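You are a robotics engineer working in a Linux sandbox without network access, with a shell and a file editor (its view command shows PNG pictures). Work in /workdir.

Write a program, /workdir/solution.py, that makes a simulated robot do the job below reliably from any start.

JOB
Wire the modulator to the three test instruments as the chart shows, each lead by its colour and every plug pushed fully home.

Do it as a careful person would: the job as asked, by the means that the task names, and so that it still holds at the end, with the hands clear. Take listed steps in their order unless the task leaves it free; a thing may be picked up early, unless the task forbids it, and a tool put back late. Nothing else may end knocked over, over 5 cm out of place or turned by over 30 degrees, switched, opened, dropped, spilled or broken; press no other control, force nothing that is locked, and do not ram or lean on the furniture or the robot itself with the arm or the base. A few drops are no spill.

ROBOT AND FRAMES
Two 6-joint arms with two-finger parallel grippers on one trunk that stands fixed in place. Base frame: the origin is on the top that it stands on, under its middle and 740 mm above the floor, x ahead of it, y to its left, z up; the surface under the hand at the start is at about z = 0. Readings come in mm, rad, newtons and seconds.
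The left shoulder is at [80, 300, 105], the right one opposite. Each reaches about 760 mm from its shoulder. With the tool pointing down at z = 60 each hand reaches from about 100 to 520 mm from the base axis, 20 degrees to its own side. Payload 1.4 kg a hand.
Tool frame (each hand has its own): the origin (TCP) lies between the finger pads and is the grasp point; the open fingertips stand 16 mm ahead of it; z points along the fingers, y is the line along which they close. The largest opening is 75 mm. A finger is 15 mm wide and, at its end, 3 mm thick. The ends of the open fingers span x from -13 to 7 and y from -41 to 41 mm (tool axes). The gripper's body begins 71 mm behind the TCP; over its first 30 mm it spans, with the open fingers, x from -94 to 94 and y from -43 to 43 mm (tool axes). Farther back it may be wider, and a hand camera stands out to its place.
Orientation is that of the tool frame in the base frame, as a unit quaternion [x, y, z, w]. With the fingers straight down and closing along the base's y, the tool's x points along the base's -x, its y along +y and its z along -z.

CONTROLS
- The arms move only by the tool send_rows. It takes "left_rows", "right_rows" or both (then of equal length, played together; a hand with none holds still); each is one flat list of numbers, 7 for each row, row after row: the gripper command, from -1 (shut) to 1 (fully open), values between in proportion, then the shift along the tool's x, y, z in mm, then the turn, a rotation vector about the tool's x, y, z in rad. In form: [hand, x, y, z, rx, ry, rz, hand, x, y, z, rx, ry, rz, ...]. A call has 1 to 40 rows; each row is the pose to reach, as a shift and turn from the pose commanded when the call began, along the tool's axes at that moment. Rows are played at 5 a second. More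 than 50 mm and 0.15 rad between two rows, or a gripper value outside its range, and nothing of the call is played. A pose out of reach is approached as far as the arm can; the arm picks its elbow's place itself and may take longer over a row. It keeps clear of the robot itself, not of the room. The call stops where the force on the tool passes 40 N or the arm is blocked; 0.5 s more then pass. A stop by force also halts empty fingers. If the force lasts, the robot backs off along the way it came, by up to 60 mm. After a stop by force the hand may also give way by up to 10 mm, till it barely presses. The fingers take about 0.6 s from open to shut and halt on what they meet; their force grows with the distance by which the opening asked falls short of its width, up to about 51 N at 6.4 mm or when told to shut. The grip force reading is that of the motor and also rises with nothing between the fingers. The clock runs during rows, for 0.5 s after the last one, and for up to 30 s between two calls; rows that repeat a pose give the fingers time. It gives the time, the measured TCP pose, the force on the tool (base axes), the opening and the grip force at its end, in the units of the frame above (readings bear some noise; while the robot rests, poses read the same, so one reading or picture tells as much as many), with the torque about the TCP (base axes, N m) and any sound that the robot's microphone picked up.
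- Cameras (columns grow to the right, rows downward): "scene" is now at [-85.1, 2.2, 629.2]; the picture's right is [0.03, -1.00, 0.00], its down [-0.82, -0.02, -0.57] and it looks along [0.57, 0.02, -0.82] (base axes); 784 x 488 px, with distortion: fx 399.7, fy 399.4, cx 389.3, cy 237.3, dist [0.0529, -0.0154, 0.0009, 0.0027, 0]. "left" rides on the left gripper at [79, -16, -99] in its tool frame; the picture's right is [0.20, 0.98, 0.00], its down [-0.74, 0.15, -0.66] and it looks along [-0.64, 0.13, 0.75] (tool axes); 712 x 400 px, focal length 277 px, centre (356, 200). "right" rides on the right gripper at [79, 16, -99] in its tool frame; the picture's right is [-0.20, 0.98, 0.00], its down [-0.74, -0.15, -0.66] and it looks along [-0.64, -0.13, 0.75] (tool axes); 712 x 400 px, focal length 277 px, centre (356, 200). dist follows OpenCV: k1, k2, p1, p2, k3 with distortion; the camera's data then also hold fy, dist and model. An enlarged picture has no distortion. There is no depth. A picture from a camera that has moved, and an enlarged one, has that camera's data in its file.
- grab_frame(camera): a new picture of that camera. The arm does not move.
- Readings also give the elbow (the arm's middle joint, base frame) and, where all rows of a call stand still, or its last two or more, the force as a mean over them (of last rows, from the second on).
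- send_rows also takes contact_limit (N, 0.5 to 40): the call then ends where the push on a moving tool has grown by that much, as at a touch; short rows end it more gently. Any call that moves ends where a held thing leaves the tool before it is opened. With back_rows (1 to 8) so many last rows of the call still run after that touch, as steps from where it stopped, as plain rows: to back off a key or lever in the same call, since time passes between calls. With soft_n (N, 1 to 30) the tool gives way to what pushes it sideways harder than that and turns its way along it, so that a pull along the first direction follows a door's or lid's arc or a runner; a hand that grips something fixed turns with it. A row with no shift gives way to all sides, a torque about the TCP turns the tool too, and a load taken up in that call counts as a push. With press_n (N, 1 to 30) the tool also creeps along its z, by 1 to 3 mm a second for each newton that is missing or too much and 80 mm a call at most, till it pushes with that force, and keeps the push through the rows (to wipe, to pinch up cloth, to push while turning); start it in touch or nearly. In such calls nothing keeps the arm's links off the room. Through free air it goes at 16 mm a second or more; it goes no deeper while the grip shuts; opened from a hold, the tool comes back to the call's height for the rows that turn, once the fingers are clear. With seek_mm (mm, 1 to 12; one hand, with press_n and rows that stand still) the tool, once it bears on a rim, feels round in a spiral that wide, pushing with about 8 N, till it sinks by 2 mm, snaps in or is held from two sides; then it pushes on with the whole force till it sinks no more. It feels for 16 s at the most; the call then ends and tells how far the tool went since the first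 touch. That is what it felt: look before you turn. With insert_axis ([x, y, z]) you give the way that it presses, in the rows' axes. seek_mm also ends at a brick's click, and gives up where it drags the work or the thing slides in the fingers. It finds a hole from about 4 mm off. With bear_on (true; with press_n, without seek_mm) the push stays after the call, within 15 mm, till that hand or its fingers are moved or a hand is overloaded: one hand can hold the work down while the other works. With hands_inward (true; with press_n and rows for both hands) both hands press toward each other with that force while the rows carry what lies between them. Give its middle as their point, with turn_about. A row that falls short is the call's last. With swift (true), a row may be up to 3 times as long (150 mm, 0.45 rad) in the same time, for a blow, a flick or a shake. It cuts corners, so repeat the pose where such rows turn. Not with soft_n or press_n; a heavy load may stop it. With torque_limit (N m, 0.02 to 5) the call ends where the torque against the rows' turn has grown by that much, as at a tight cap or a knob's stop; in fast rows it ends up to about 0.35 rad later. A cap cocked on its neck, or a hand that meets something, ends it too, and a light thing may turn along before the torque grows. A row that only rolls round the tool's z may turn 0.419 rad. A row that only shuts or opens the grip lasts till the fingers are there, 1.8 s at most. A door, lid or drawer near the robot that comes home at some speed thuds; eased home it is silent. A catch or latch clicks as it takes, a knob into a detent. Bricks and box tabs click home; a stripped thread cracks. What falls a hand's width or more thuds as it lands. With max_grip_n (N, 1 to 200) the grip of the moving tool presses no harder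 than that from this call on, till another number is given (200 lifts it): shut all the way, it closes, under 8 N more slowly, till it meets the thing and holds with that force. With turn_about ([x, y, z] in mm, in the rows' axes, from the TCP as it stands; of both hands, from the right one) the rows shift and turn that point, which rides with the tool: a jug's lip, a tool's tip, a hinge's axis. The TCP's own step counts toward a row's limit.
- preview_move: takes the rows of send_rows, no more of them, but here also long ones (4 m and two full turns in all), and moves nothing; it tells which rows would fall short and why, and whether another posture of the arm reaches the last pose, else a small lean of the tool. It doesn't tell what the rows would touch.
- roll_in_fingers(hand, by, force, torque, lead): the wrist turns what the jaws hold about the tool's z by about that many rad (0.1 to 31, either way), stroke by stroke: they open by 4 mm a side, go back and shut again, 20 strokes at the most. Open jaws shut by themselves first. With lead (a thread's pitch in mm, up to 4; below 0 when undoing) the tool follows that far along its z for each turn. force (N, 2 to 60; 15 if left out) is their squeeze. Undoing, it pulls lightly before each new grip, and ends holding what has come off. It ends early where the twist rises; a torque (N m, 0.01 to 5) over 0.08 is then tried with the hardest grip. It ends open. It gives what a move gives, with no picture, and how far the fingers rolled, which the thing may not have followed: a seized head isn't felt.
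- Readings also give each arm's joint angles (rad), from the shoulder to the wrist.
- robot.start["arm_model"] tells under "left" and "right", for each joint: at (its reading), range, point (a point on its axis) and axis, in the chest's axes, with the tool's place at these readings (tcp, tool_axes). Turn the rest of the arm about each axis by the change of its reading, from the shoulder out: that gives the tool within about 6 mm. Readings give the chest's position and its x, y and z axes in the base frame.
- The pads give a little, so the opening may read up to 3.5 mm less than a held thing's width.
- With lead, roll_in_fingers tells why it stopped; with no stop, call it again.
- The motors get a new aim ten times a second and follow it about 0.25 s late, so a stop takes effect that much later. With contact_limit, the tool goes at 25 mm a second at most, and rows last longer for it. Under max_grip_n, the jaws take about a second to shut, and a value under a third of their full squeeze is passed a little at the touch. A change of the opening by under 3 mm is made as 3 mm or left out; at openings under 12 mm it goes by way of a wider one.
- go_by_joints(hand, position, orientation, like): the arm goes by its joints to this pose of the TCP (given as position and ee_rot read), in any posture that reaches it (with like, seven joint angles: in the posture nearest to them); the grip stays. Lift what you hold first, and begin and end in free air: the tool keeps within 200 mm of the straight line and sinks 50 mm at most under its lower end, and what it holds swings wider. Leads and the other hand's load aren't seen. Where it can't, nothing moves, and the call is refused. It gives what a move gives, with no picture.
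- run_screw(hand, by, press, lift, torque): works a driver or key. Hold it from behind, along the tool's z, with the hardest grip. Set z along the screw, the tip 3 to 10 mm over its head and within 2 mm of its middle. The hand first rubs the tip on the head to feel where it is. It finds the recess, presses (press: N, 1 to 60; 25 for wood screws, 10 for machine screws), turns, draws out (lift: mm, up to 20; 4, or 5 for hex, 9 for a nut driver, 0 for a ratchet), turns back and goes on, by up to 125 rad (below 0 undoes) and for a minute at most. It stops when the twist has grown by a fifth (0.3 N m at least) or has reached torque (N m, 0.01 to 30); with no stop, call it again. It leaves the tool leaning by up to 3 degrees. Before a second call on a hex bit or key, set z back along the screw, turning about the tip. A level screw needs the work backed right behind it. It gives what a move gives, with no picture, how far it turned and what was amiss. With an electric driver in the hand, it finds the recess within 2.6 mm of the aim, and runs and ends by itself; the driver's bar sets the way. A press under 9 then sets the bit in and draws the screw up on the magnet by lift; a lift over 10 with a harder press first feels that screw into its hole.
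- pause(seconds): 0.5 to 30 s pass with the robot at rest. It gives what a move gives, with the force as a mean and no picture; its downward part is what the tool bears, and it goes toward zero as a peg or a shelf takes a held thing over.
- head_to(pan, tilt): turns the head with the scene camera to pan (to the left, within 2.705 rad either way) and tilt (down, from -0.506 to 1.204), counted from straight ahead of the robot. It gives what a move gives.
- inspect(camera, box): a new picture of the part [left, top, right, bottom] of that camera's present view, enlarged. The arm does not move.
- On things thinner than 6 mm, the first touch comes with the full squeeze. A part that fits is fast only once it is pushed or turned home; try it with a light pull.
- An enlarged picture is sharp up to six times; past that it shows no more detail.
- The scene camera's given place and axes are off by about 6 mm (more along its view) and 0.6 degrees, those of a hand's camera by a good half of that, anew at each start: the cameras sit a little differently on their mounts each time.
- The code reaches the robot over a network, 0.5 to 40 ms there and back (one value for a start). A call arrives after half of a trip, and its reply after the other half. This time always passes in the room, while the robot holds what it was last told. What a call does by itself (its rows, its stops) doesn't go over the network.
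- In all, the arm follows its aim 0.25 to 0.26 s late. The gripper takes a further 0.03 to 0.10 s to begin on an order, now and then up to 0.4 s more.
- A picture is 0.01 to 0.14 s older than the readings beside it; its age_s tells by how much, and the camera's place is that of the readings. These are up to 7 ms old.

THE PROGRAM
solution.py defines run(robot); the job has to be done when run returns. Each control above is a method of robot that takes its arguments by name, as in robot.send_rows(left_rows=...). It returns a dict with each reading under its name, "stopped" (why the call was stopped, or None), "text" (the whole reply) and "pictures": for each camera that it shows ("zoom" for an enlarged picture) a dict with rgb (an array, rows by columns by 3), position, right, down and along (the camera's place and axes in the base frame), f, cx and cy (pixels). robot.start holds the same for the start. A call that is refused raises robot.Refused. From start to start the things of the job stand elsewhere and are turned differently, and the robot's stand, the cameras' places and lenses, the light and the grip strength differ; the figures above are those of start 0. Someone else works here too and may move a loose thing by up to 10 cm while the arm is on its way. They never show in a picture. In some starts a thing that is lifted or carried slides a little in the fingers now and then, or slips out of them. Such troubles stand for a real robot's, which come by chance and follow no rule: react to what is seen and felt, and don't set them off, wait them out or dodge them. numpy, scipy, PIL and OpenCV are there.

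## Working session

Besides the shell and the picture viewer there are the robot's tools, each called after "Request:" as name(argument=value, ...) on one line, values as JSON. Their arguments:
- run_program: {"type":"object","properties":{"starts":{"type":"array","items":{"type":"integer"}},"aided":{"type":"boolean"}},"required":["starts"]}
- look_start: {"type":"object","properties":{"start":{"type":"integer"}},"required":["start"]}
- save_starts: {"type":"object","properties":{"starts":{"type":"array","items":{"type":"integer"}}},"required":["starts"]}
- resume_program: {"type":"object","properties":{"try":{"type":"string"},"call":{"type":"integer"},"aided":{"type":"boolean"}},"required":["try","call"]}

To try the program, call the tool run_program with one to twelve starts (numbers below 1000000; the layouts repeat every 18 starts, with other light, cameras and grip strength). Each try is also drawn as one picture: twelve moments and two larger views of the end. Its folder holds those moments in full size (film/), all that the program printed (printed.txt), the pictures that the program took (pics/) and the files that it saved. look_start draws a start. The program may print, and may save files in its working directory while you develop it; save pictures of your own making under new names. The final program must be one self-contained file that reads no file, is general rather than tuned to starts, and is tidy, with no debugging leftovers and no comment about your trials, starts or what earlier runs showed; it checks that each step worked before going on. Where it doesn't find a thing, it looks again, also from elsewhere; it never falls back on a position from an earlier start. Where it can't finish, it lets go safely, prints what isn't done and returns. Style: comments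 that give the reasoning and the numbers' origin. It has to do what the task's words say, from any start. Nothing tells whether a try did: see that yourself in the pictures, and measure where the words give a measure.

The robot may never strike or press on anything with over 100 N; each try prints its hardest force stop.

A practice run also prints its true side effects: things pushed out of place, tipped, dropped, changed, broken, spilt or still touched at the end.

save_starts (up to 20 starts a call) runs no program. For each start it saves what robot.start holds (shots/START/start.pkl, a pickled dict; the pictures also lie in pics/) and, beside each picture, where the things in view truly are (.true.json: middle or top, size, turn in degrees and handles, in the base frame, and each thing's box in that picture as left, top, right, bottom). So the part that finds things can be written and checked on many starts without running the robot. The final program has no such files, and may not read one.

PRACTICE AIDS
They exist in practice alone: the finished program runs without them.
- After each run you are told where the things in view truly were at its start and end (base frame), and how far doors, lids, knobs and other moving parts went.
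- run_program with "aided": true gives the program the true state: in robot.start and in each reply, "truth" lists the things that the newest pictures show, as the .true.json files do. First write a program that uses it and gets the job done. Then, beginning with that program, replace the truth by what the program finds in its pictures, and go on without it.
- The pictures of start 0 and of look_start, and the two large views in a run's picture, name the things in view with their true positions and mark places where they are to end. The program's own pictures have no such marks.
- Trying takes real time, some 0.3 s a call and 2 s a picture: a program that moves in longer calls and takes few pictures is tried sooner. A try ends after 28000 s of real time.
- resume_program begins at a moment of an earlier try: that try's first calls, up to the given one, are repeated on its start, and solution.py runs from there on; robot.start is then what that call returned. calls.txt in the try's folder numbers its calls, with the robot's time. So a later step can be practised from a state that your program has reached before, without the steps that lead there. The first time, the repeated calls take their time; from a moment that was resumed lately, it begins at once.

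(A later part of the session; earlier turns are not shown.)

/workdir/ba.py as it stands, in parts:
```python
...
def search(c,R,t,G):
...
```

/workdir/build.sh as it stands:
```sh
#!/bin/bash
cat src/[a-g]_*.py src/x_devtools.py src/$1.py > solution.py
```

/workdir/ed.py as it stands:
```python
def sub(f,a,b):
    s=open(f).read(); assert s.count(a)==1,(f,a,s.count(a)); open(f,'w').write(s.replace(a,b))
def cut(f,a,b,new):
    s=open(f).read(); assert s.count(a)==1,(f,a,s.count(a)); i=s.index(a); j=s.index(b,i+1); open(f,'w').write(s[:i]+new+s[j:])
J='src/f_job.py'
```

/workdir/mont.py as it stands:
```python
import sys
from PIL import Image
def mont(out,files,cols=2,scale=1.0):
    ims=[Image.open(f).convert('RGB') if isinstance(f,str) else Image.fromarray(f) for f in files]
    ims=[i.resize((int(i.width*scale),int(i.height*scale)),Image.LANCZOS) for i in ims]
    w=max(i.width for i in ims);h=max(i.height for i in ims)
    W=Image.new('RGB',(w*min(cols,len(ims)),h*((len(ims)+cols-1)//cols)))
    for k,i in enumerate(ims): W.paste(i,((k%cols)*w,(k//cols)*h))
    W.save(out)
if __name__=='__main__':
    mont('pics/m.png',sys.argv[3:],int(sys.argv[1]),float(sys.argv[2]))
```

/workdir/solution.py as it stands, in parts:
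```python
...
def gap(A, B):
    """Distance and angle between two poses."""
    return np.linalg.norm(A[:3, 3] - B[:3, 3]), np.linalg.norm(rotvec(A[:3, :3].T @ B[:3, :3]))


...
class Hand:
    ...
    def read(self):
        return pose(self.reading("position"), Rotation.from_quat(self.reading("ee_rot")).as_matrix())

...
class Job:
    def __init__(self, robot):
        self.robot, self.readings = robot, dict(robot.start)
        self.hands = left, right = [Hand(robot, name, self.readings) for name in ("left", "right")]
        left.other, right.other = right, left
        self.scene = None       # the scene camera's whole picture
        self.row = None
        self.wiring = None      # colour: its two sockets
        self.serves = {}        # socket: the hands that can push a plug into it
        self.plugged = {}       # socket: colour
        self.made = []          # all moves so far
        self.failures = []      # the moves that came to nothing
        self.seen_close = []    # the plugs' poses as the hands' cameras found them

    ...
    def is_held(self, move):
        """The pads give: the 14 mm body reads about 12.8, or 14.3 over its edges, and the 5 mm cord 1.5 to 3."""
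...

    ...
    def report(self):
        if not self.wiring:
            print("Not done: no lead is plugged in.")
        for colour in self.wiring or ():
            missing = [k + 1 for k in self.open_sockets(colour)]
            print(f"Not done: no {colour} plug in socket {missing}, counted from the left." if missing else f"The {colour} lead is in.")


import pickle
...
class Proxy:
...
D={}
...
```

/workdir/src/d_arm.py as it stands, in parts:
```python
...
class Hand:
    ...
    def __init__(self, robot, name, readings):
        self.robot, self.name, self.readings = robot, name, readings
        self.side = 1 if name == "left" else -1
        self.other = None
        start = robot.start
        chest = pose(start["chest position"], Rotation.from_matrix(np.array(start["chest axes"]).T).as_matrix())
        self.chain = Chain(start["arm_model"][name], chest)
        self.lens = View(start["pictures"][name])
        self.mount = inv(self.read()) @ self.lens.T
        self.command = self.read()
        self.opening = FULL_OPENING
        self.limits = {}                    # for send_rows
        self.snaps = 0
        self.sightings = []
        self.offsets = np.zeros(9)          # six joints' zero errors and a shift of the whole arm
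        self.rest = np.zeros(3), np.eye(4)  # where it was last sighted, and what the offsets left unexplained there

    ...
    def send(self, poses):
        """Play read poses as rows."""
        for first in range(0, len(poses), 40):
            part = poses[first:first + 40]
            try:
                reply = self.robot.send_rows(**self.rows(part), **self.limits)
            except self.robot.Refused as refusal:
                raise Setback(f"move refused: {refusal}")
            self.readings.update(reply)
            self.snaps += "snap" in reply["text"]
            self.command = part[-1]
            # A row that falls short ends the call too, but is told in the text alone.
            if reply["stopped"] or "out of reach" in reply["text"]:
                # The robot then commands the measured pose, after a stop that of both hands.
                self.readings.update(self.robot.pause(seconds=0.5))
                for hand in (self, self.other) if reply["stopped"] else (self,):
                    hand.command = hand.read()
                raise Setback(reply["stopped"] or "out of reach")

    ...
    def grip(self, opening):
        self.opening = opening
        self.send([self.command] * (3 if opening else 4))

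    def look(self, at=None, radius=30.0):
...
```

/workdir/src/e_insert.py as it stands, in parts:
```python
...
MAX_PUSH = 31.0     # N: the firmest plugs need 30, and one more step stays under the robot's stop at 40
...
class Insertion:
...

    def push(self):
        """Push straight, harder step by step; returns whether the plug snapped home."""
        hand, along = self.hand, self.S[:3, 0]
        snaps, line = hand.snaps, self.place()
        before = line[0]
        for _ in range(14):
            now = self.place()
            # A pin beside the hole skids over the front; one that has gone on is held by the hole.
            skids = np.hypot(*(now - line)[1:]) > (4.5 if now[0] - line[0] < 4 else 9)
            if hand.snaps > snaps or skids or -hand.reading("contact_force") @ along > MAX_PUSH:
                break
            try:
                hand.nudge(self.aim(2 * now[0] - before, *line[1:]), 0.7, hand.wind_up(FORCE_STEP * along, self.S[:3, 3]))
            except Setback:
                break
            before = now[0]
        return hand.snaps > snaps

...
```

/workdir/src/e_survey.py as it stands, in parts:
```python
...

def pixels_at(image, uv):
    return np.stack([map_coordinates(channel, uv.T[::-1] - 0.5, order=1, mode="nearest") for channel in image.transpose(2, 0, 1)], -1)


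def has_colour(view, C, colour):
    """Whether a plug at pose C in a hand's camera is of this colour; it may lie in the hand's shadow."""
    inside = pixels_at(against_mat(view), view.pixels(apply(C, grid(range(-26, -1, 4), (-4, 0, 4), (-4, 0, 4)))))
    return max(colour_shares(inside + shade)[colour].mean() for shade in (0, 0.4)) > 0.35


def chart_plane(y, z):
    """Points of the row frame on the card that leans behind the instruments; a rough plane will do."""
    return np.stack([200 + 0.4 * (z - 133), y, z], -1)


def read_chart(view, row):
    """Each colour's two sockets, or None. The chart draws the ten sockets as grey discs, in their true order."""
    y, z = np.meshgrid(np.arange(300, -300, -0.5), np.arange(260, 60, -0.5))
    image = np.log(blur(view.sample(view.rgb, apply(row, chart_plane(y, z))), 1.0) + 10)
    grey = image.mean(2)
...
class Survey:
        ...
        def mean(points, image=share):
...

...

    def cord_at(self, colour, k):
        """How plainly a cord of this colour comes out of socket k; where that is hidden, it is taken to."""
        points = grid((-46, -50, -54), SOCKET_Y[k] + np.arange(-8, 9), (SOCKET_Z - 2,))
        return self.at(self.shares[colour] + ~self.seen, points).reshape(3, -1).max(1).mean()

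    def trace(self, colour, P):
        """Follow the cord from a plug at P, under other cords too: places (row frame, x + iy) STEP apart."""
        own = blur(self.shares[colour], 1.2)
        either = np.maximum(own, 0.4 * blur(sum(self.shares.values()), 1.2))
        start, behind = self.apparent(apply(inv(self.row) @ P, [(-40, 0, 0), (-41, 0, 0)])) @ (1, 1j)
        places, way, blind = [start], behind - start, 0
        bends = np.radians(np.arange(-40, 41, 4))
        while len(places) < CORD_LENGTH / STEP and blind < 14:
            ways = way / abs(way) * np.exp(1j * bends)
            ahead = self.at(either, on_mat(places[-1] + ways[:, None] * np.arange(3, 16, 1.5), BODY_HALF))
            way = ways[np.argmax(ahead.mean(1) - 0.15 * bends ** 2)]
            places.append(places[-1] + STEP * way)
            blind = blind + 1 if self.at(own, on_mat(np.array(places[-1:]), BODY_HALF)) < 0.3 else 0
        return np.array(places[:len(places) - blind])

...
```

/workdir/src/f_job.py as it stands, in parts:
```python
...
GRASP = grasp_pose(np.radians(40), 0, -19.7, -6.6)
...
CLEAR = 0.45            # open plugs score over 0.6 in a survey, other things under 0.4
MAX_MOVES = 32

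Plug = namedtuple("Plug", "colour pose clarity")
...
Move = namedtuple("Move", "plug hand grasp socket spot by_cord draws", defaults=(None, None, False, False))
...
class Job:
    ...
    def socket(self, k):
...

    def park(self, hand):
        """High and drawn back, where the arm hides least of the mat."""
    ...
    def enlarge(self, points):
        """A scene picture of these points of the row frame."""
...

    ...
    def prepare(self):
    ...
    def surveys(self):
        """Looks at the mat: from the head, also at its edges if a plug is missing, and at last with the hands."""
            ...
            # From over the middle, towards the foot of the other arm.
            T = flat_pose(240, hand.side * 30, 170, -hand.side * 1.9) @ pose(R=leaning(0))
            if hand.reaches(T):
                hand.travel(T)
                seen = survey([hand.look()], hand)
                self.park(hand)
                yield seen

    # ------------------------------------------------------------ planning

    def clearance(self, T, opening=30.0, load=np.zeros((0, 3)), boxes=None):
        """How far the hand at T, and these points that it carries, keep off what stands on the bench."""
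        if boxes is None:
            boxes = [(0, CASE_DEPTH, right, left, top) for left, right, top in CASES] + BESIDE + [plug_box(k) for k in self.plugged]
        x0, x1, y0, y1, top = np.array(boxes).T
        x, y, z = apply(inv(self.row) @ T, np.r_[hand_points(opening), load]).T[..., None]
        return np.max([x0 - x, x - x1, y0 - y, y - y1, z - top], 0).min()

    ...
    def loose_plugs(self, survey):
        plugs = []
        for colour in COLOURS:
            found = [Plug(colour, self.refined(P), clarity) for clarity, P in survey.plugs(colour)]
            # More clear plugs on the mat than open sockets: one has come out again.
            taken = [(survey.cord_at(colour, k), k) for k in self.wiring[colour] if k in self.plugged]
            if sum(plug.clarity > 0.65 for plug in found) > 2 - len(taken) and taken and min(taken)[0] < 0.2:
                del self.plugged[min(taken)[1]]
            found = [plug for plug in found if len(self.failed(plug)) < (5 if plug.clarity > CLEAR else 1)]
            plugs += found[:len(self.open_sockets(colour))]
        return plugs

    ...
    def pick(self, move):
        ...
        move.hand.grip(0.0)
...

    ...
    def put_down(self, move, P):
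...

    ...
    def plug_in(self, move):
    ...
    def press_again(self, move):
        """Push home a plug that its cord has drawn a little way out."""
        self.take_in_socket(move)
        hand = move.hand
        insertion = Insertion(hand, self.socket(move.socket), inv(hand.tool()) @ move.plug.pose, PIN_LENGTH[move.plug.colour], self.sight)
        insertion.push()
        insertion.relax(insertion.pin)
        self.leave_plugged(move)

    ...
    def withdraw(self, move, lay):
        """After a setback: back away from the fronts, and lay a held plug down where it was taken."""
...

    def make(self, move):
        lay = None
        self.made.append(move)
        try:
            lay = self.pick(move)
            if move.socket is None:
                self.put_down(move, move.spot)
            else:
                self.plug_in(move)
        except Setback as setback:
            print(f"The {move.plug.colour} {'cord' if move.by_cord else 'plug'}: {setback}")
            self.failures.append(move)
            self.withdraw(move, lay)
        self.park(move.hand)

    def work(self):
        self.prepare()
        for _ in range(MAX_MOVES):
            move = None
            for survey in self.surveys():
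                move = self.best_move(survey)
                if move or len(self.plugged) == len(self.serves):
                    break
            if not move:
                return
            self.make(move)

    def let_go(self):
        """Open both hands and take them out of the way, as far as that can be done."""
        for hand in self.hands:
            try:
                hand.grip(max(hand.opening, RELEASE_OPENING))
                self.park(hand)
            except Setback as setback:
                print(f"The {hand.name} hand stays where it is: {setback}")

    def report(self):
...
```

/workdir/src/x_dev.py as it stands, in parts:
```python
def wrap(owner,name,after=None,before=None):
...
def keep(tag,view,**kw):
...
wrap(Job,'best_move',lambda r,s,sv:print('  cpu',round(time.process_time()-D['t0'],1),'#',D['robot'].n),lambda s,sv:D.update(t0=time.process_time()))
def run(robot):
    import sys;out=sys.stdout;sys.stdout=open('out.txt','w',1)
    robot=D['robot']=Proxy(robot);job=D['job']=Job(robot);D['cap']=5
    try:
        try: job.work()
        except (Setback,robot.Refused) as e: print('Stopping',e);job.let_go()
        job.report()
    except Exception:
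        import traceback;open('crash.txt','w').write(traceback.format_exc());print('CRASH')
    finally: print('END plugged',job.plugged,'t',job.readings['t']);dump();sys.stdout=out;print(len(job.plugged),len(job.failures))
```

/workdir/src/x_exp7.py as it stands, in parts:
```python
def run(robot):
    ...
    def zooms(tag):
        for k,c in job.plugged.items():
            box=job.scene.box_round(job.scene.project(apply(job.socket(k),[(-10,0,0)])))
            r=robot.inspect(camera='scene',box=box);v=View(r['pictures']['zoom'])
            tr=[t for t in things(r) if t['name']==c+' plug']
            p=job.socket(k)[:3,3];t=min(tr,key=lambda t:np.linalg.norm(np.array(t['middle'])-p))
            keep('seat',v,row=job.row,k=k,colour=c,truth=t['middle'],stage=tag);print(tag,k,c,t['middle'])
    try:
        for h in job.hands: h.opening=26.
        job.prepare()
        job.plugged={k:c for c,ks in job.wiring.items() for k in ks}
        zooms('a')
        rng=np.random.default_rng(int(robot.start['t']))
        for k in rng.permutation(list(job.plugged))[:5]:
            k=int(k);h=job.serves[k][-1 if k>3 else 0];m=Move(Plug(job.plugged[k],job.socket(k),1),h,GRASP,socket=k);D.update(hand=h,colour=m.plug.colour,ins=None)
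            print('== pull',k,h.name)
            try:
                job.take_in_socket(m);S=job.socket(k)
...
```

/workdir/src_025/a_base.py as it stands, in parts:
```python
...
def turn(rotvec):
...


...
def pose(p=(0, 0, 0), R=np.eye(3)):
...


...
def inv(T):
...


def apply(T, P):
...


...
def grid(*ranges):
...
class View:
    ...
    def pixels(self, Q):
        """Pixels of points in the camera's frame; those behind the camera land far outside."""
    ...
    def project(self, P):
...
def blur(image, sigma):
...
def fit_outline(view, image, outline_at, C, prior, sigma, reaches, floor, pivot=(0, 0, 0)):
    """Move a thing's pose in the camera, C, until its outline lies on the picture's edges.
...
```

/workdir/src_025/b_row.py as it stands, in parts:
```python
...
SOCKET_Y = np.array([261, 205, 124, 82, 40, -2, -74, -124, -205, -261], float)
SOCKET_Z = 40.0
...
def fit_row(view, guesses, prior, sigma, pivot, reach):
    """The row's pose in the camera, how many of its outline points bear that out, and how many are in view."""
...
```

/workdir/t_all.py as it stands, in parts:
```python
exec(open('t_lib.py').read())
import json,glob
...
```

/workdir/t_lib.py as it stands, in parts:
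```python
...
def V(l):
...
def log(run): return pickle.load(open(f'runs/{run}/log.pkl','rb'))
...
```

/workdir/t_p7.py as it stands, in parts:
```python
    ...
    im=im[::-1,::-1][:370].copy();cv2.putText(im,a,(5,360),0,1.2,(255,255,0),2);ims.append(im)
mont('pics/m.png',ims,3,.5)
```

```bash
cd /workdir && sed -i "s/t\['middle'\]/t['centre']/g" src/x_exp7.py && ./build.sh x_dev && cat src/x_exp7.py >> solution.py; tail -n1 runs/026_start16/calls.txt runs/026_start17/calls.txt runs/026_start9/calls.txt runs/024_start12/calls.txt | cut -c1-100
```

```text
==> runs/026_start16/calls.txt <==
517 597.0 s inspect

==> runs/026_start17/calls.txt <==
389 429.6 s inspect

==> runs/026_start9/calls.txt <==
734 683.2 s inspect

==> runs/024_start12/calls.txt <==
675 765.7 s inspect
```

Request:
resume_program(try="026_start17", call=389, aided=true)

```text
start 17: the program crashed; ended at 430 s after 0 calls; force stops 0; side effects: none; picture: runs/027_start17/film.png
truly, at the start (base frame, mm): yellow lead middle [252.0, 41.0, 3.0]; yellow plug middle [247.0, 276.0, 7.0], turned -13.0 degrees; yellow plug middle [301.0, -190.0, 7.0], turned -157.0 degrees; white lead middle [251.0, 32.0, 4.0]; white plug middle [333.0, 252.0, 7.0], turned -25.0 degrees; white plug middle [224.0, -191.0, 7.0], turned -159.0 degrees; red lead middle [371.0, -55.0, 3.0]; red plug middle [387.0, 177.0, 7.0], turned -19.0 degrees; red plug middle [393.0, -287.0, 7.0], turned -159.0 degrees; black lead middle [227.0, -36.0, 3.0]; black plug middle [216.0, 196.0, 7.0], turned -14.0 degrees; black plug middle [280.0, -264.0, 7.0], turned -157.0 degrees; reject tray middle [395.0, 415.0, 14.0], turned -90.0 degrees; capacitor holder middle [280.0, 450.0, 6.0], turned -90.0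 degrees; slotted guard middle [328.0, 600.0, 95.0], turned -90.0 degrees; regulator board middle [328.0, 600.0, 79.0], turned -90.0 degrees
truly, at the end (base frame, mm): yellow lead middle [320.0, 128.0, 21.0]; yellow plug middle [438.0, 232.0, 40.0], turned -90.0 degrees; yellow plug middle [438.0, 53.0, 40.0], turned -90.0 degrees; white lead middle [314.0, 134.0, 18.0]; white plug middle [438.0, 176.0, 40.0], turned -90.0 degrees; white plug middle [438.0, 95.0, 40.0], turned -90.0 degrees; red lead middle [329.0, -103.0, 20.0]; red plug middle [436.0, 11.0, 40.0], turned -90.0 degrees; red plug middle [436.0, -153.0, 40.0], turned -90.0 degrees; black lead middle [320.0, -134.0, 18.0]; black plug middle [436.0, -31.0, 40.0], turned -90.0 degrees; black plug middle [436.0, -234.0, 40.0], turned -90.0 degrees; red thumb nut middle [328.0, 542.0, 110.0], turned -90.0 degrees; spacer sleeve middle [328.0, 542.0, 85.0], turned -90.0 degrees; new capacitor middle [280.0, 450.0, 29.0], turned -90.0 degrees; slotted guard middle [328.0, 600.0, 95.0], turned -90.0 degrees
Traceback (most recent call last):
  File "solution.py", line 1684, in run
    robot=D['robot']=Proxy(robot);job=D['job']=Job(robot);D['cap']=5
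                                               ~~~^^^^^^^
  File "solution.py", line 999, in __init__
    self.hands = left, right = [Hand(robot, name, self.readings) for name in ("left", "right")]
                                ~~~~^^^^^^^^^^^^^^^^^^^^^^^^^^^^
  File "solution.py", line 459, in __init__
    self.lens = View(start["pictures"][name])
                     ~~~~~~~~~~~~~~~~~^^^^^^
KeyError: 'left'
```

```bash
cd /workdir && python3 - <<'E'
exec(open('ed.py').read())
sub('src/x_exp7.py',"robot=D['robot']=Proxy(robot);job=","robot=D['robot']=Proxy(robot);robot.start={**robot.start,**robot.pause(seconds=.5),'pictures':{n:robot.grab_frame(camera=n)['pictures'][n] for n in ('left','right')}};job=")
sub('src/x_exp7.py',"h.opening=26.\n","h.opening=75.\n")
E
./build.sh x_dev && cat src/x_exp7.py >> solution.py
```

```text
(no output)
```

Request:
resume_program(try="026_start17", call=389, aided=true)

```text
start 17: the program ran to its end; ended at 609 s after 184 calls; force stops 1, the hardest at 40 N; side effects: none; picture: runs/028_start17/film.png
truly, at the start (base frame, mm): yellow lead middle [252.0, 41.0, 3.0]; yellow plug middle [247.0, 276.0, 7.0], turned -13.0 degrees; yellow plug middle [301.0, -190.0, 7.0], turned -157.0 degrees; white lead middle [251.0, 32.0, 4.0]; white plug middle [333.0, 252.0, 7.0], turned -25.0 degrees; white plug middle [224.0, -191.0, 7.0], turned -159.0 degrees; red lead middle [371.0, -55.0, 3.0]; red plug middle [387.0, 177.0, 7.0], turned -19.0 degrees; red plug middle [393.0, -287.0, 7.0], turned -159.0 degrees; black lead middle [227.0, -36.0, 3.0]; black plug middle [216.0, 196.0, 7.0], turned -14.0 degrees; black plug middle [280.0, -264.0, 7.0], turned -157.0 degrees; reject tray middle [395.0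, 415.0, 14.0], turned -90.0 degrees; capacitor holder middle [280.0, 450.0, 6.0], turned -90.0 degrees; slotted guard middle [328.0, 600.0, 95.0], turned -90.0 degrees; regulator board middle [328.0, 600.0, 79.0], turned -90.0 degrees
truly, at the end (base frame, mm): yellow lead middle [320.0, 128.0, 20.0]; yellow plug middle [438.0, 232.0, 40.0], turned -90.0 degrees; yellow plug middle [438.0, 53.0, 40.0], turned -90.0 degrees; white lead middle [314.0, 134.0, 18.0]; white plug middle [438.0, 176.0, 40.0], turned -90.0 degrees; white plug middle [438.0, 95.0, 40.0], turned -90.0 degrees; red lead middle [327.0, -101.0, 20.0]; red plug middle [436.0, 11.0, 40.0], turned -90.0 degrees; red plug middle [436.0, -153.0, 40.0], turned -90.0 degrees; black lead middle [320.0, -134.0, 18.0]; black plug middle [436.0, -31.0, 40.0], turned -90.0 degrees; black plug middle [436.0, -234.0, 40.0], turned -90.0 degrees; red thumb nut middle [328.0, 542.0, 110.0], turned -90.0 degrees; spacer sleeve middle [328.0, 542.0, 85.0], turned -90.0 degrees; new capacitor middle [280.0, 450.0, 29.0], turned -90.0 degrees; slotted guard middle [328.0, 600.0, 95.0], turned -90.0 degrees
```

```bash
cd /workdir && r=$(ls -d runs/* | tail -1); cat $r/crash.txt 2>/dev/null; grep -v "sight \|^mount" $r/out.txt | cut -c1-120
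```

```text
chart {'yellow': (0, 3), 'white': (1, 2), 'red': (4, 7), 'black': (5, 8)} [443.8 -28.7   0. ] [ 0.   0.  -0.1]
serves {0: 'l', 3: 'lr', 1: 'l', 2: 'l', 4: 'lr', 7: 'r', 5: 'lr', 8: 'r'} [array([ 0.9,  0.2,  0.2, -0.2,  1.5, -2.6, -
a 0 yellow [438.0, 232.0, 40.0]
a 3 yellow [438.0, 53.0, 40.0]
a 1 white [438.0, 176.0, 40.0]
a 2 white [438.0, 95.0, 40.0]
a 4 red [436.0, 11.0, 40.0]
a 7 red [436.0, -153.0, 40.0]
a 5 black [436.0, -31.0, 40.0]
a 8 black [436.0, -234.0, 40.0]
== pull 3 left
     push [14. -0.  0.] [0. 0. 0.] F [-2.3  1.2  3.1] # 61
     push [13.3 -0.6 -0.2] [ 0.  -0.  -0.4] F [-2.8  2.4  0.4] # 62
     push [11.7 -2.2 -0.5] [-0.2  0.1 -0.4] F [ 3.7 -1.2  2.7] # 63
     push [11.2 -2.4 -0.9] [-0.3  0.1 -0.6] F [ 4.  -1.   1.1] # 64
     open [13.5 -0.5  0.5] [-0.4 -0.5 -0.2] F [ 0.3 -1.3  0.3] # 66
== pull 8 right
     push [ 9.  0. -0.] [0. 0. 0.] F [-0.5  1.8  2.7] # 79
     push [ 8.8  0.1 -0.2] [ 0.1 -0.2  0.1] F [3.  0.1 3.1] # 80
     push [ 7.9  1.7 -0.4] [-0.1 -0.1  0.2] F [4.3 0.9 1.8] # 81
     push [ 7.7  1.1 -1.1] [-0.   0.4  0.1] F [0.8 0.  2.6] # 82
     push [ 6.8  0.1 -1.6] [0.1 0.4 0. ] F [5.1 2.1 4.2] # 83
     open [8.8 0.6 0.2] [ 0.4 -0.1  0.2] F [-4.  -1.4  0.6] # 85
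== pull 1 left
     push [14. -0.  0.] [0. 0. 0.] F [-3.8  1.3  0.4] # 98
     push [13.5 -1.  -0.2] [ 0.1  0.1 -0.2] F [ 0.7 -0.2  3. ] # 99
     push [13.2 -0.6 -0.1] [-0.1 -0.1 -0. ] F [ 5.6 -2.2  0.3] # 100
     push [12.3 -1.8 -0.6] [-0.   0.2 -0.3] F [3.2 1.5 0.1] # 101
     push [11.4 -1.4 -1.3] [-0.1  0.1 -0.4] F [ 8.4 -3.5  1.2] # 102
     open [13.1 -1.6  0.7] [-0.2 -0.4 -0.2] F [3.4 1.2 0. ] # 104
== pull 7 right
     push [ 9. -0. -0.] [0. 0. 0.] F [-3.8 -0.7  2.4] # 117
     push [ 8.5 -0.3 -0.1] [ 0.2 -0.3 -0.1] F [1.3 0.8 1.7] # 118
     push [ 8.   1.1 -0.4] [0.2 0.1 0.2] F [ 0.8 -0.8 -0.1] # 119
     push [ 7.2  1.8 -0.8] [0.2 0.  0.3] F [6.9 2.1 1.9] # 120
     push [ 6.1  1.3 -1.9] [0.3 0.3 0.4] F [3.3 0.7 0.2] # 121
     push [ 4.9  1.4 -1.8] [0.1 0.6 0.6] F [7.2 0.2 0.6] # 122
     open [6.  1.2 0.4] [ 0.6 -0.5 -0.2] F [ 3.7  2.2 -0.6] # 124
== pull 4 right
     push [ 9. -0.  0.] [0. 0. 0.] F [-0.3  2.5  2.7] # 137
     push [ 7.7  1.7 -0.5] [-0.1  0.2  0.3] F [-3.1 -3.4  1.9] # 138
     push [ 6.5  2.6 -0.7] [0.1 0.3 0.5] F [3.1 1.2 1.8] # 139
     push [ 6.2  2.6 -0.9] [0.7 0.3 0.5] F [ 1.6 -0.7  0.4] # 140
     open [7.5 2.2 0.4] [ 0.6 -0.   0.1] F [1.3 1.3 0.4] # 142
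b 0 yellow [438.0, 232.0, 40.0]
b 3 yellow [438.0, 53.0, 40.0]
b 1 white [438.0, 176.0, 40.0]
b 2 white [438.0, 95.0, 40.0]
b 4 red [436.0, 11.0, 40.0]
b 7 red [433.0, -153.0, 40.0]
b 5 black [436.0, -31.0, 40.0]
b 8 black [436.0, -234.0, 40.0]
== press 7 3.0
     push [ 6. -0. -0.] [0. 0. 0.] F [-0.7  1.2  4.8] # 163
     push [ 7.  -0.2  0.7] [-0.   0.   0.1] F [-1.8  1.5  2.1] # 164
     push [ 8.3 -0.4  1.4] [ 0.1 -0.1 -0.1] F [-9.3  1.2  2.4] # 165
     push [9.9 0.1 2.2] [ 0.2 -0.4  0.1] F [-12.6  -0.7  -2. ] # 166
     push [11.8 -0.3  2.4] [ 0.1 -0.2 -0.1] F [-18.2  -2.1  -1.3] # 167
     push [12.5 -0.1  2.5] [ 0.  -0.2 -0.1] F [-25.1  -3.    2.9] # 168
     push [13.3 -0.4  3.1] [-0.2 -0.1  0.1] F [-26.3  -0.8   4.5] # 169
     pushed False [ 8.5  0.2 -0. ] [-0.4  1.3  0.6] F [-1.   1.1  3.2] # 171
     open [ 9.4 -0.9 -0.5] [0.  0.6 0.4] F [-7.4  2.6  9.7] # 172
SETBACK out of reach
     open [8.7 0.6 0.1] [0.1 0.6 0.7] F [-0.5  0.  -0.1] # 174
c 0 yellow [438.0, 232.0, 40.0]
c 3 yellow [438.0, 53.0, 40.0]
c 1 white [438.0, 176.0, 40.0]
c 2 white [438.0, 95.0, 40.0]
c 4 red [436.0, 11.0, 40.0]
c 7 red [436.0, -153.0, 40.0]
c 5 black [436.0, -31.0, 40.0]
c 8 black [436.0, -234.0, 40.0]
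```

```bash
cd /workdir && sed -n '168,176p' runs/028_start17/replies.txt | sed 's/right_moment[^|]*|//; s/right_ee_rot[^|]*|//; s/right_//g; s/left_[^|]*|//g' | cut -c1-620; python3 - <<'E'
import glob,re,numpy as np
F={}
for f in sorted(glob.glob('runs/02[3-6]*/out.txt')):
    c=None;m=0
    for l in open(f):
        if l.startswith('== move'): c=l.split()[2];m=0
        if l.startswith('     push'):
            v=-float(re.search(r'F \[\s*(-?[\d.]+)',l)[1]);m=max(m,v)
            if 'pushed True' in l: F.setdefault(c,[]).append(m);m=0
            if 'pushed False' in l: print(f,c,l[:100],m);m=0
for c,v in F.items(): print(c,len(v),np.percentile(v,[0,10,50,90,100]))
E
```

```text
#168 send_rows {'rows': (3, [-1.0, -15.55, 1.58, 3.48, 0.0, -0.06, 0.02])} :: t: 597.7 | position: [426.9, -156.3, 45.7] |  contact_force: [-25.1, -3.0, 2.9] |  grip_width: 12.7 | grasp_force: 51.9 | joint angles: [0.443, 0.154, 0.0, 2.065, 0.319, 1.82, 0.319]
#169 send_rows {'rows': (3, [-1.0, -14.87, 1.38, 2.99, -0.0, -0.06, 0.02])} :: t: 598.8 | position: [427.8, -156.6, 46.4] |  contact_force: [-26.3, -0.8, 4.5] |  grip_width: 12.7 | grasp_force: 51.9 | joint angles: [0.443, 0.157, 0.0, 2.059, 0.325, 1.822, 0.316]
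#170 send_rows {'rows': (3, [-1.0, -14.67, 1.52, 3.4, -0.0, -0.06, 0.02])} :: t: 600.0 | position: [423.0, -156.4, 44.5] |  contact_force: [-1.1, 1.0, 2.9] |  grip_width: 12.7 | grasp_force: 52.8 | joint angles: [0.445, 0.159, 0.0, 2.051, 0.354, 1.812, 0.314] | stops so far: 1, the hardest at 40 N | stopped in row 3 (right hand): the force on the tool passed its limit at 40 N (the readings are from after the stop); the commanded pose is now the measured one
#171 pause {'seconds': 0.5} :: t: 601.0 |         position: [423.0, -156.4, 44.5] |  contact_force: [-1.0, 1.1, 3.2] | mean force: [-1.0, 0.35, 3.34] |  grip_width: 12.7 | grasp_force: 52.3 | joint angles: [0.445, 0.159, 0.0, 2.053, 0.353, 1.812, 0.314] | stops so far: 1, the hardest at 40 N
#172 send_rows {'rows': (3, [-1.0, -3.57, -2.89, 4.66, 0.0, -0.03, 0.01])} :: t: 602.1 | position: [423.8, -157.4, 43.5] |  contact_force: [-7.4, 2.6, 9.7] |  grip_width: 12.7 | grasp_force: 52.2 | joint angles: [0.44, 0.154, 0.0, 2.07, 0.326, 1.808, 0.314] | stops so far: 1, the hardest at 40 N
#173 send_rows {'rows': (3, [-0.31, 0.0, 0.0, 0.0, 0.0, 0.0, 0.0])} :: t: 603.7 | position: [423.2, -156.1, 44.1] |  contact_force: [0.4, 0.7, -0.8] | mean force: [-0.27, 0.23, -0.14] |  grip_width: 25.8 | grasp_force: 0.1 | joint angles: [0.443, 0.152, 0.0, 2.07, 0.33, 1.806, 0.314] | right hand out of reach, approached as far as the arm can: row 1 (row 1: the arm can't take that pose from this posture; short by 0.0 mm and 0.052 rad) | stops so far: 1, the hardest at 40 N
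#174 pause {'seconds': 0.5} :: t: 604.7 |         position: [423.2, -156.1, 44.1] |  contact_force: [-0.5, 0.0, -0.1] | mean force: [-0.35, 0.16, 0.04] |  grip_width: 25.8 | grasp_force: 0.1 | joint angles: [0.443, 0.152, 0.0, 2.07, 0.33, 1.806, 0.314] | stops so far: 1, the hardest at 40 N
#175 send_rows {'rows': (3, [-0.31, 0.0, 0.0, 0.0, 0.0, 0.0, 0.0])} :: t: 605.8 | position: [423.3, -156.1, 44.1] |  contact_force: [-0.5, 1.3, 0.1] | mean force: [-0.07, 0.0, -0.23] |  grip_width: 25.8 | grasp_force: 0.1 | joint angles: [0.442, 0.152, 0.0, 2.07, 0.33, 1.806, 0.314] | stops so far: 1, the hardest at 40 N
#176 send_rows {'rows': (13, [-0.31, -87.92, -199.45, -330.37, 0.21, -0.41, 0.19])} :: t: 609.0 | position: [322.1, -361.9, 366.1] |  contact_force: [0.4, 0.6, -1.8] |  grip_width: 25.8 | grasp_force: 0.0 | joint angles: [-0.22, -0.442, 0.0, 1.454, 1.082, 1.592, 0.0] | stops so far: 1, the hardest at 40 N
runs/023_start11/out.txt yellow      pushed False [ 4.6 15.5 -2.8] [3.7 0.  0.6] F [-12.   -4.3   1.4] # 235 heard: pop
 12.0
runs/023_start11/out.txt white      pushed False [20.6 -3.6  2.4] [-0.9 -0.1 -0. ] F [-34.1  -6.1   1.8] # 400
 34.1
runs/023_start11/out.txt white      pushed False [20.2 -3.4  1.6] [-0.8 -0.1  0.2] F [-34.6  -6.4   0.1] # 432
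 34.6
runs/025_start4/out.txt white      pushed False [6.2 1.5 0.8] [ 0.6  0.2 -0.4] F [-34.7   4.    7.5] # 255
 34.7
yellow 40 [11.4  12.5  16.15 21.49 28.7 ]
red 40 [10.3  12.   15.45 18.83 20.4 ]
white 38 [11.3  13.03 16.6  24.51 30.8 ]
black 37 [11.9  12.94 16.2  20.6  22.6 ]
```

```bash
cd /workdir && cat > t_seat0.py <<'E'
exec(open('t_lib.py').read())
L=[l for l in log('028_start17') if l['tag']=='seat' and l['stage']=='b']
ims=[]
for l in L:
    v=V(l);S=l['row']@pose((0,SOCKET_Y[l['k']],SOCKET_Z));u=v.project(apply(S,[(-15,0,0)]))[0].astype(int)
    im=cv2.resize(v.rgb[max(0,u[1]-100):u[1]+100,max(0,u[0]-80):u[0]+80].astype(np.uint8),None,fx=2,fy=2,interpolation=cv2.INTER_CUBIC)
    cv2.putText(im,str(l['k']),(5,30),0,1,(0,255,255),2);ims.append(im)
print(v.size,v.f)
mont('pics/m.png',ims,4,1)
E
python3 t_seat0.py
```

```text
[784 488] [2303.1 2303.1]
```

View /workdir/pics/m.png

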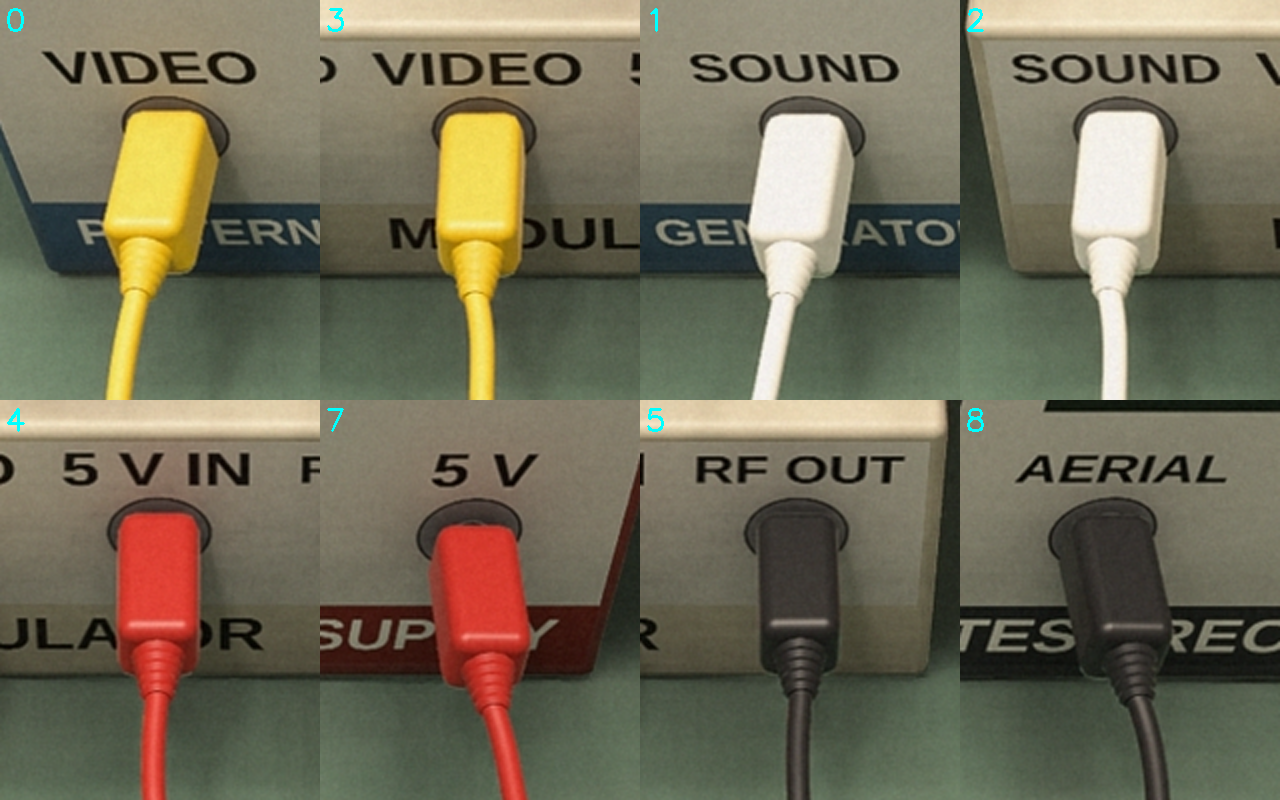

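```bash
cd /workdir && cat >> src/c_plug.py <<'E'


def standing_out(view, row, k):
    """How far the plug in socket k stands out, from a close scene picture; None if there is no plug."""
    C, S = inv(view.T) @ row, pose((0, SOCKET_Y[k], SOCKET_Z))
    C = fit_row(view, [C], C, (0.005,) * 3 + (3,) * 3, S[:3, 3], 12)[0] @ S
    image = np.log(blur(view.rgb, 0.7) + 10)
    # The pin is round, so the body may be rolled.
    fits = [fit_outline(view, image, plug_outline, C @ pose((x, 0, 0), turn((roll, 0, 0))), C, (0.5, 0.02, 0.02, 5, 0.3, 0.2), (5, 3, 2, 2), 0.012)
            for x, roll in grid((0, -3, -6), (-0.4, 0, 0.4, 0.8))]
    found, good, _ = max(fits, key=lambda fit: fit[1].sum())
    return -(inv(C) @ found)[0, 3], good.mean(), found
E
cat > t_seat.py <<'E'
import sys
runs=sys.argv[1:];sys.argv=sys.argv[:1]
exec(open('t_lib.py').read())
for run in runs:
  L=[l for l in log(run) if l['tag']=='seat']
  for st in sorted({l['stage'] for l in L}):
    print(run,st,end=': ')
    for l in L:
      if l['stage']==st:
        o,g,C=standing_out(V(l),l['row'],l['k']);print(f"{l['k']}:{o:.1f}/{g:.2f}",end=' ')
        if l['k'] in (7,8) and st=='a': o,g,C=standing_out(V(l),l['row'],{7:6,8:9}[l['k']]);print(f"(empty {o:.1f}/{g:.2f})",end=' ')
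    print()
E
python3 t_seat.py 028_start17
```

```text
028_start17 a: 0:-0.2/0.90 3:-0.2/0.97 1:-0.3/0.91 2:-0.3/0.95 4:-0.1/0.68 7:-0.1/0.79 (empty 0.7/0.33) 5:-0.4/0.63 8:0.6/0.75 (empty 4.1/0.31) 
028_start17 b: 0:-0.2/0.92 3:0.1/0.92 1:0.4/0.91 2:-0.3/0.94 4:-0.0/0.74 7:2.6/0.84 5:-1.0/0.65 8:0.7/0.77 
028_start17 c: 0:-0.2/0.93 3:0.0/0.95 1:0.4/0.91 2:-0.3/0.94 4:-0.0/0.79 7:-0.1/0.77 5:-0.6/0.63 8:0.7/0.77 
```

```bash
cd /workdir && cat > /tmp/e5.py <<'E'
exec(open('ed.py').read())
C='src/c_plug.py';s=open(C).read();s=s[:s.index('def standing_out')]+'''def pixels_at(image, uv):
    return np.stack([map_coordinates(channel, uv.T[::-1] - 0.5, order=1, mode="nearest") for channel in image.transpose(2, 0, 1)], -1)


def standing_out(view, row, k):
    """How far the plug in socket k stands out, from an enlarged scene picture; None if there is no plug."""
    C, S = inv(view.T) @ row, pose((0, SOCKET_Y[k], SOCKET_Z))
    C = fit_row(view, [C], C, (0.005,) * 3 + (3,) * 3, S[:3, 3], 12)[0] @ S
    image = np.log(blur(view.rgb, 0.7) + 10)
    # From above, this part of the body hides some of the even grey plate below the socket.
    body, *beside = (np.median(pixels_at(image, view.pixels(apply(C, grid((-12, -11, -10, -9), y + np.arange(-4, 5), (0,))))), 0)
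                     for y in (0, -17, 17))
    if min(np.abs(body - plate).max() for plate in beside) < 0.2:
        return None
    # The pin is round, so the body may be rolled.
    fits = [fit_outline(view, image, plug_outline, C @ pose((x, 0, 0), turn((roll, 0, 0))), C, (0.5, 0.02, 0.02, 5, 0.3, 0.2), (5, 3, 2, 2), 0.012)
            for x, roll in grid((0, -3, -6), (-0.4, 0, 0.4, 0.8))]
    return -(inv(C) @ max(fits, key=lambda fit: fit[1].sum())[0])[0, 3]
''';open(C,'w').write(s)
S='src/e_survey.py'
cut(S,'def pixels_at','def has_colour','')
cut(S,'    def cord_at','    def trace','')
A='src/d_arm.py'
sub(A,"        self.snaps = 0\n","        self.snaps = self.pops = 0          # heard as a plug goes home, or comes out\n")
sub(A,'''            self.snaps += "snap" in reply["text"]
''','''            self.snaps += "snap" in reply["text"]
            self.pops += "pop" in reply["text"]
''')
sub(A,'''        self.send([self.command] * (3 if opening else 4))
''','''        try:
            self.send([self.command] * 4)
        except Setback:
            # A stop halts the fingers too, and takes the strain off them.
            self.send([self.command] * 4)
''')
I='src/e_insert.py'
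sub(I,"def push(self):","def push(self, force=MAX_PUSH):")
sub(I,"@ along > MAX_PUSH:","@ along > force:")
cut(J,"            # More clear plugs on the mat","            found = [plug for plug in found if len","")
sub(J,'''        insertion.push()
''','''        insertion.push(20)      # it has passed its snap before, and slides under 12 N
''')
sub(J,'''    # ------------------------------------------------------------ planning
''','''    def check_seats(self):
        """Forget the plugs that have come out again, and return the moves that press home those that stand out."""
        moves = []
        for k, colour in list(self.plugged.items()):
            out = standing_out(self.enlarge([(-10, SOCKET_Y[k], SOCKET_Z)]), self.row, k)
            if out is None:
                del self.plugged[k]
            elif out > HOME:
                hand = max(self.serves[k], key=lambda hand: hand.side * self.socket(k)[1, 3])
                moves.append(Move(Plug(colour, self.socket(k) @ pose((-out, 0, 0)), 1.0), hand, GRASP, socket=k))
        return moves

    # ------------------------------------------------------------ planning
''')
sub(J,"MAX_MOVES = 32\n","HOME = 1.2              # plugs that are home measure within 0.8 mm of it\nMAX_MOVES = 40\n")
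cut(J,"    def make(self, move):","    def let_go(self):",'''    def make(self, move):
        lay = None
        self.made.append(move)
        try:
            if move.socket in self.plugged:
                self.press_again(move)
            elif move.socket is None:
                lay = self.pick(move)
                self.put_down(move, move.spot)
            else:
                lay = self.pick(move)
                self.plug_in(move)
        except Setback as setback:
            print(f"The {move.plug.colour} {'cord' if move.by_cord else 'plug'}: {setback}")
            self.failures.append(move)
            self.withdraw(move, lay)
        self.park(move.hand)

    def next_move(self):
        """The loose plugs come first, since their cords may still tug at those that are in."""
        popped = any(hand.pops for hand in self.hands)
        for check in (popped, True):
            if check:
                count, self.proud = len(self.plugged), self.check_seats()
            if len(self.plugged) < len(self.serves):
                move = next(filter(None, map(self.best_move, self.surveys())), None)
                if move:
                    return move
        return next((move for move in self.proud if sum(made.socket == move.socket for made in self.made) < 5), None)

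    def work(self):
        self.prepare()
        for move in islice(iter(self.next_move, None), MAX_MOVES):
            self.make(move)

''')
E
python3 /tmp/e5.py; sed -n '/def withdraw/,$p' src/f_job.py | head -20
```

```text
    def withdraw(self, move, lay):
        """After a setback: back away from the fronts, and lay a held plug down where it was taken."""
        hand = move.hand
        try:
            ahead = apply(inv(self.row), hand.tool()[:3, 3])[0] + 75
            if lay is not None and ahead > 0:
                hand.follow([shifted(hand.command, -ahead * self.row[:3, 0])], step=10)
            if self.is_held(move):
                self.put_down(move, lay)
        except Setback as setback:
            print(f"While withdrawing: {setback}")
        if not hand.opening:
            hand.grip(RELEASE_OPENING)

    def make(self, move):
        lay = None
        self.made.append(move)
        try:
            if move.socket in self.plugged:
                self.press_again(move)
```

```bash
cd /workdir && cat > /tmp/e6.py <<'E'
exec(open('ed.py').read())
A='src/d_arm.py'
sub(A,"        self.snaps = self.pops = 0          # heard as a plug goes home, or comes out\n","        self.snaps = 0\n")
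sub(A,'''            self.pops += "pop" in reply["text"]
''','')
C='src/c_plug.py'
cut(C,"    # From above, this part","    return -(inv(C) @ max(fits",'''    # The pin is round, so the body may be rolled.
    fits = [fit_outline(view, image, plug_outline, C @ pose((x, 0, 0), turn((roll, 0, 0))), C, (0.5, 0.02, 0.02, 5, 0.3, 0.2), (5, 3, 2, 2), 0.012)
            for x, roll in grid((0, -3, -6), (-0.4, 0, 0.4, 0.8))]
    found, good, _ = max(fits, key=lambda fit: fit[1].sum())
    # From above, this part of the body hides some of the even grey plate below the socket.
    body, *beside = (np.median(pixels_at(image, view.pixels(apply(C, grid(range(-12, -8), y + np.arange(-4, 5), (0,))))), 0)
                     for y in (0, -17, 17))
    # A third of the outline finds edges even at an empty socket, and over 0.6 of it on a plug.
    there = good.mean() > 0.55 or all(np.abs(body - plate).max() > 0.2 for plate in beside)
''')
s=open(C).read();s=s[:s.index("    return -(inv(C) @ max(fits")]+"    return -(inv(C) @ found)[0, 3] if there else None\n";open(C,'w').write(s)
cut(J,"    def check_seats(self):","    # ------------------------------------------------------------ planning",'''    def check_seats(self):
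        """A cord that was tugged may have drawn its plug out again, wholly or in part."""
        out = {k: standing_out(self.enlarge([(-10, SOCKET_Y[k], SOCKET_Z)]), self.row, k) for k in self.plugged}
        self.plugged = {k: colour for k, colour in self.plugged.items() if out[k] is not None}
        self.proud = {k: out[k] for k in self.plugged if out[k] > HOME}

''')
sub(J,'''        self.made = []  ''','''        self.proud = {}         # socket: by how much its plug stands out
        self.made = []  ''')
cut(J,"    def next_move(self):","    def work(self):",'''    def next_move(self):
        """The loose plugs come first, since their cords may still tug at those that are in."""
        self.check_seats()
        if len(self.plugged) < len(self.serves):
            for move in filter(None, map(self.best_move, self.surveys())):
                return move
        for k, out in self.proud.items():
            plug = Plug(self.plugged[k], self.socket(k) @ pose((-out, 0, 0)), 1.0)
            if sum(gap(move.plug.pose, plug.pose)[0] < 10 for move in self.made) < 2:
                return Move(plug, max(self.serves[k], key=lambda hand: hand.side * plug.pose[1, 3]), GRASP, socket=k)
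        return None

''')
sub(J,'''            if self.is_held(move):
                self.put_down(move, lay)''','''            if lay is not None and self.is_held(move):
                self.put_down(move, lay)''')
sub(J,'''            print(f"Not done: no {colour} plug in socket {missing}, counted from the left." if missing else f"The {colour} lead is in.")''',
'''            print(f"Not done: no {colour} plug in socket {missing}, counted from the left." if missing else f"The {colour} lead is in.")
        for k, out in self.proud.items():
            print(f"Not done: the plug in socket {k + 1} seems to stand out by {out:.1f} mm.")''')
X='src/x_dev.py'
sub(X,"def run(robot):",'''def a_seat(r,view,row,k):
    D.setdefault('seats',[]).append(f"{k}:{r if r is None else round(r,1)}")
    if r is None or abs(r)>.8 or len(D['job'].plugged)==8: keep('seat',view,row=row,k=k,stage=str(D['job'].readings['t']),out=r)
wrap(globals(),'standing_out',a_seat)
wrap(Job,'check_seats',lambda r,s:print('seats',*D.pop('seats',[])))
def run(robot):''')
sub(X,"D['cap']=5","D['cap']=8")
E
python3 /tmp/e6.py; sed -i 's/^mount\\|/^mount\\|^seats\\|/' brief.sh; sed -i 's/\\|^mount\\|/\\|^mount\\|^seats\\|/' brief.sh; cat > t_seat.py <<'E'
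import sys
runs=sys.argv[1:];sys.argv=sys.argv[:1]
exec(open('t_lib.py').read())
for run in runs:
  L=[l for l in log(run) if l['tag']=='seat']
  for st in sorted({l['stage'] for l in L}):
    print(run,st,end=': ')
    for l in L:
      if l['stage']==st:
        o=standing_out(V(l),l['row'],l['k']);print(f"{l['k']}:{o and round(o,1)}",end=' ')
        if l['k'] in (7,8): print("(empty",standing_out(V(l),l['row'],{7:6,8:9}[l['k']]),end=') ')
    print()
E
python3 t_seat.py 028_start17; ./build.sh x_dev; python3 -m pyflakes solution.py 2>&1 | head
```

```text
028_start17 a: 0:-0.2 3:-0.2 1:-0.3 2:-0.3 4:-0.1 7:-0.1 (empty None) 5:-0.4 8:0.6 (empty None) 
028_start17 b: 0:-0.2 3:0.1 1:0.4 2:-0.3 4:-0.0 7:2.6 (empty None) 5:-1.0 8:0.7 (empty None) 
028_start17 c: 0:-0.2 3:0.0 1:0.4 2:-0.3 4:-0.0 7:-0.1 (empty None) 5:-0.6 8:0.7 (empty None) 
python3.13: No module named pyflakes
```

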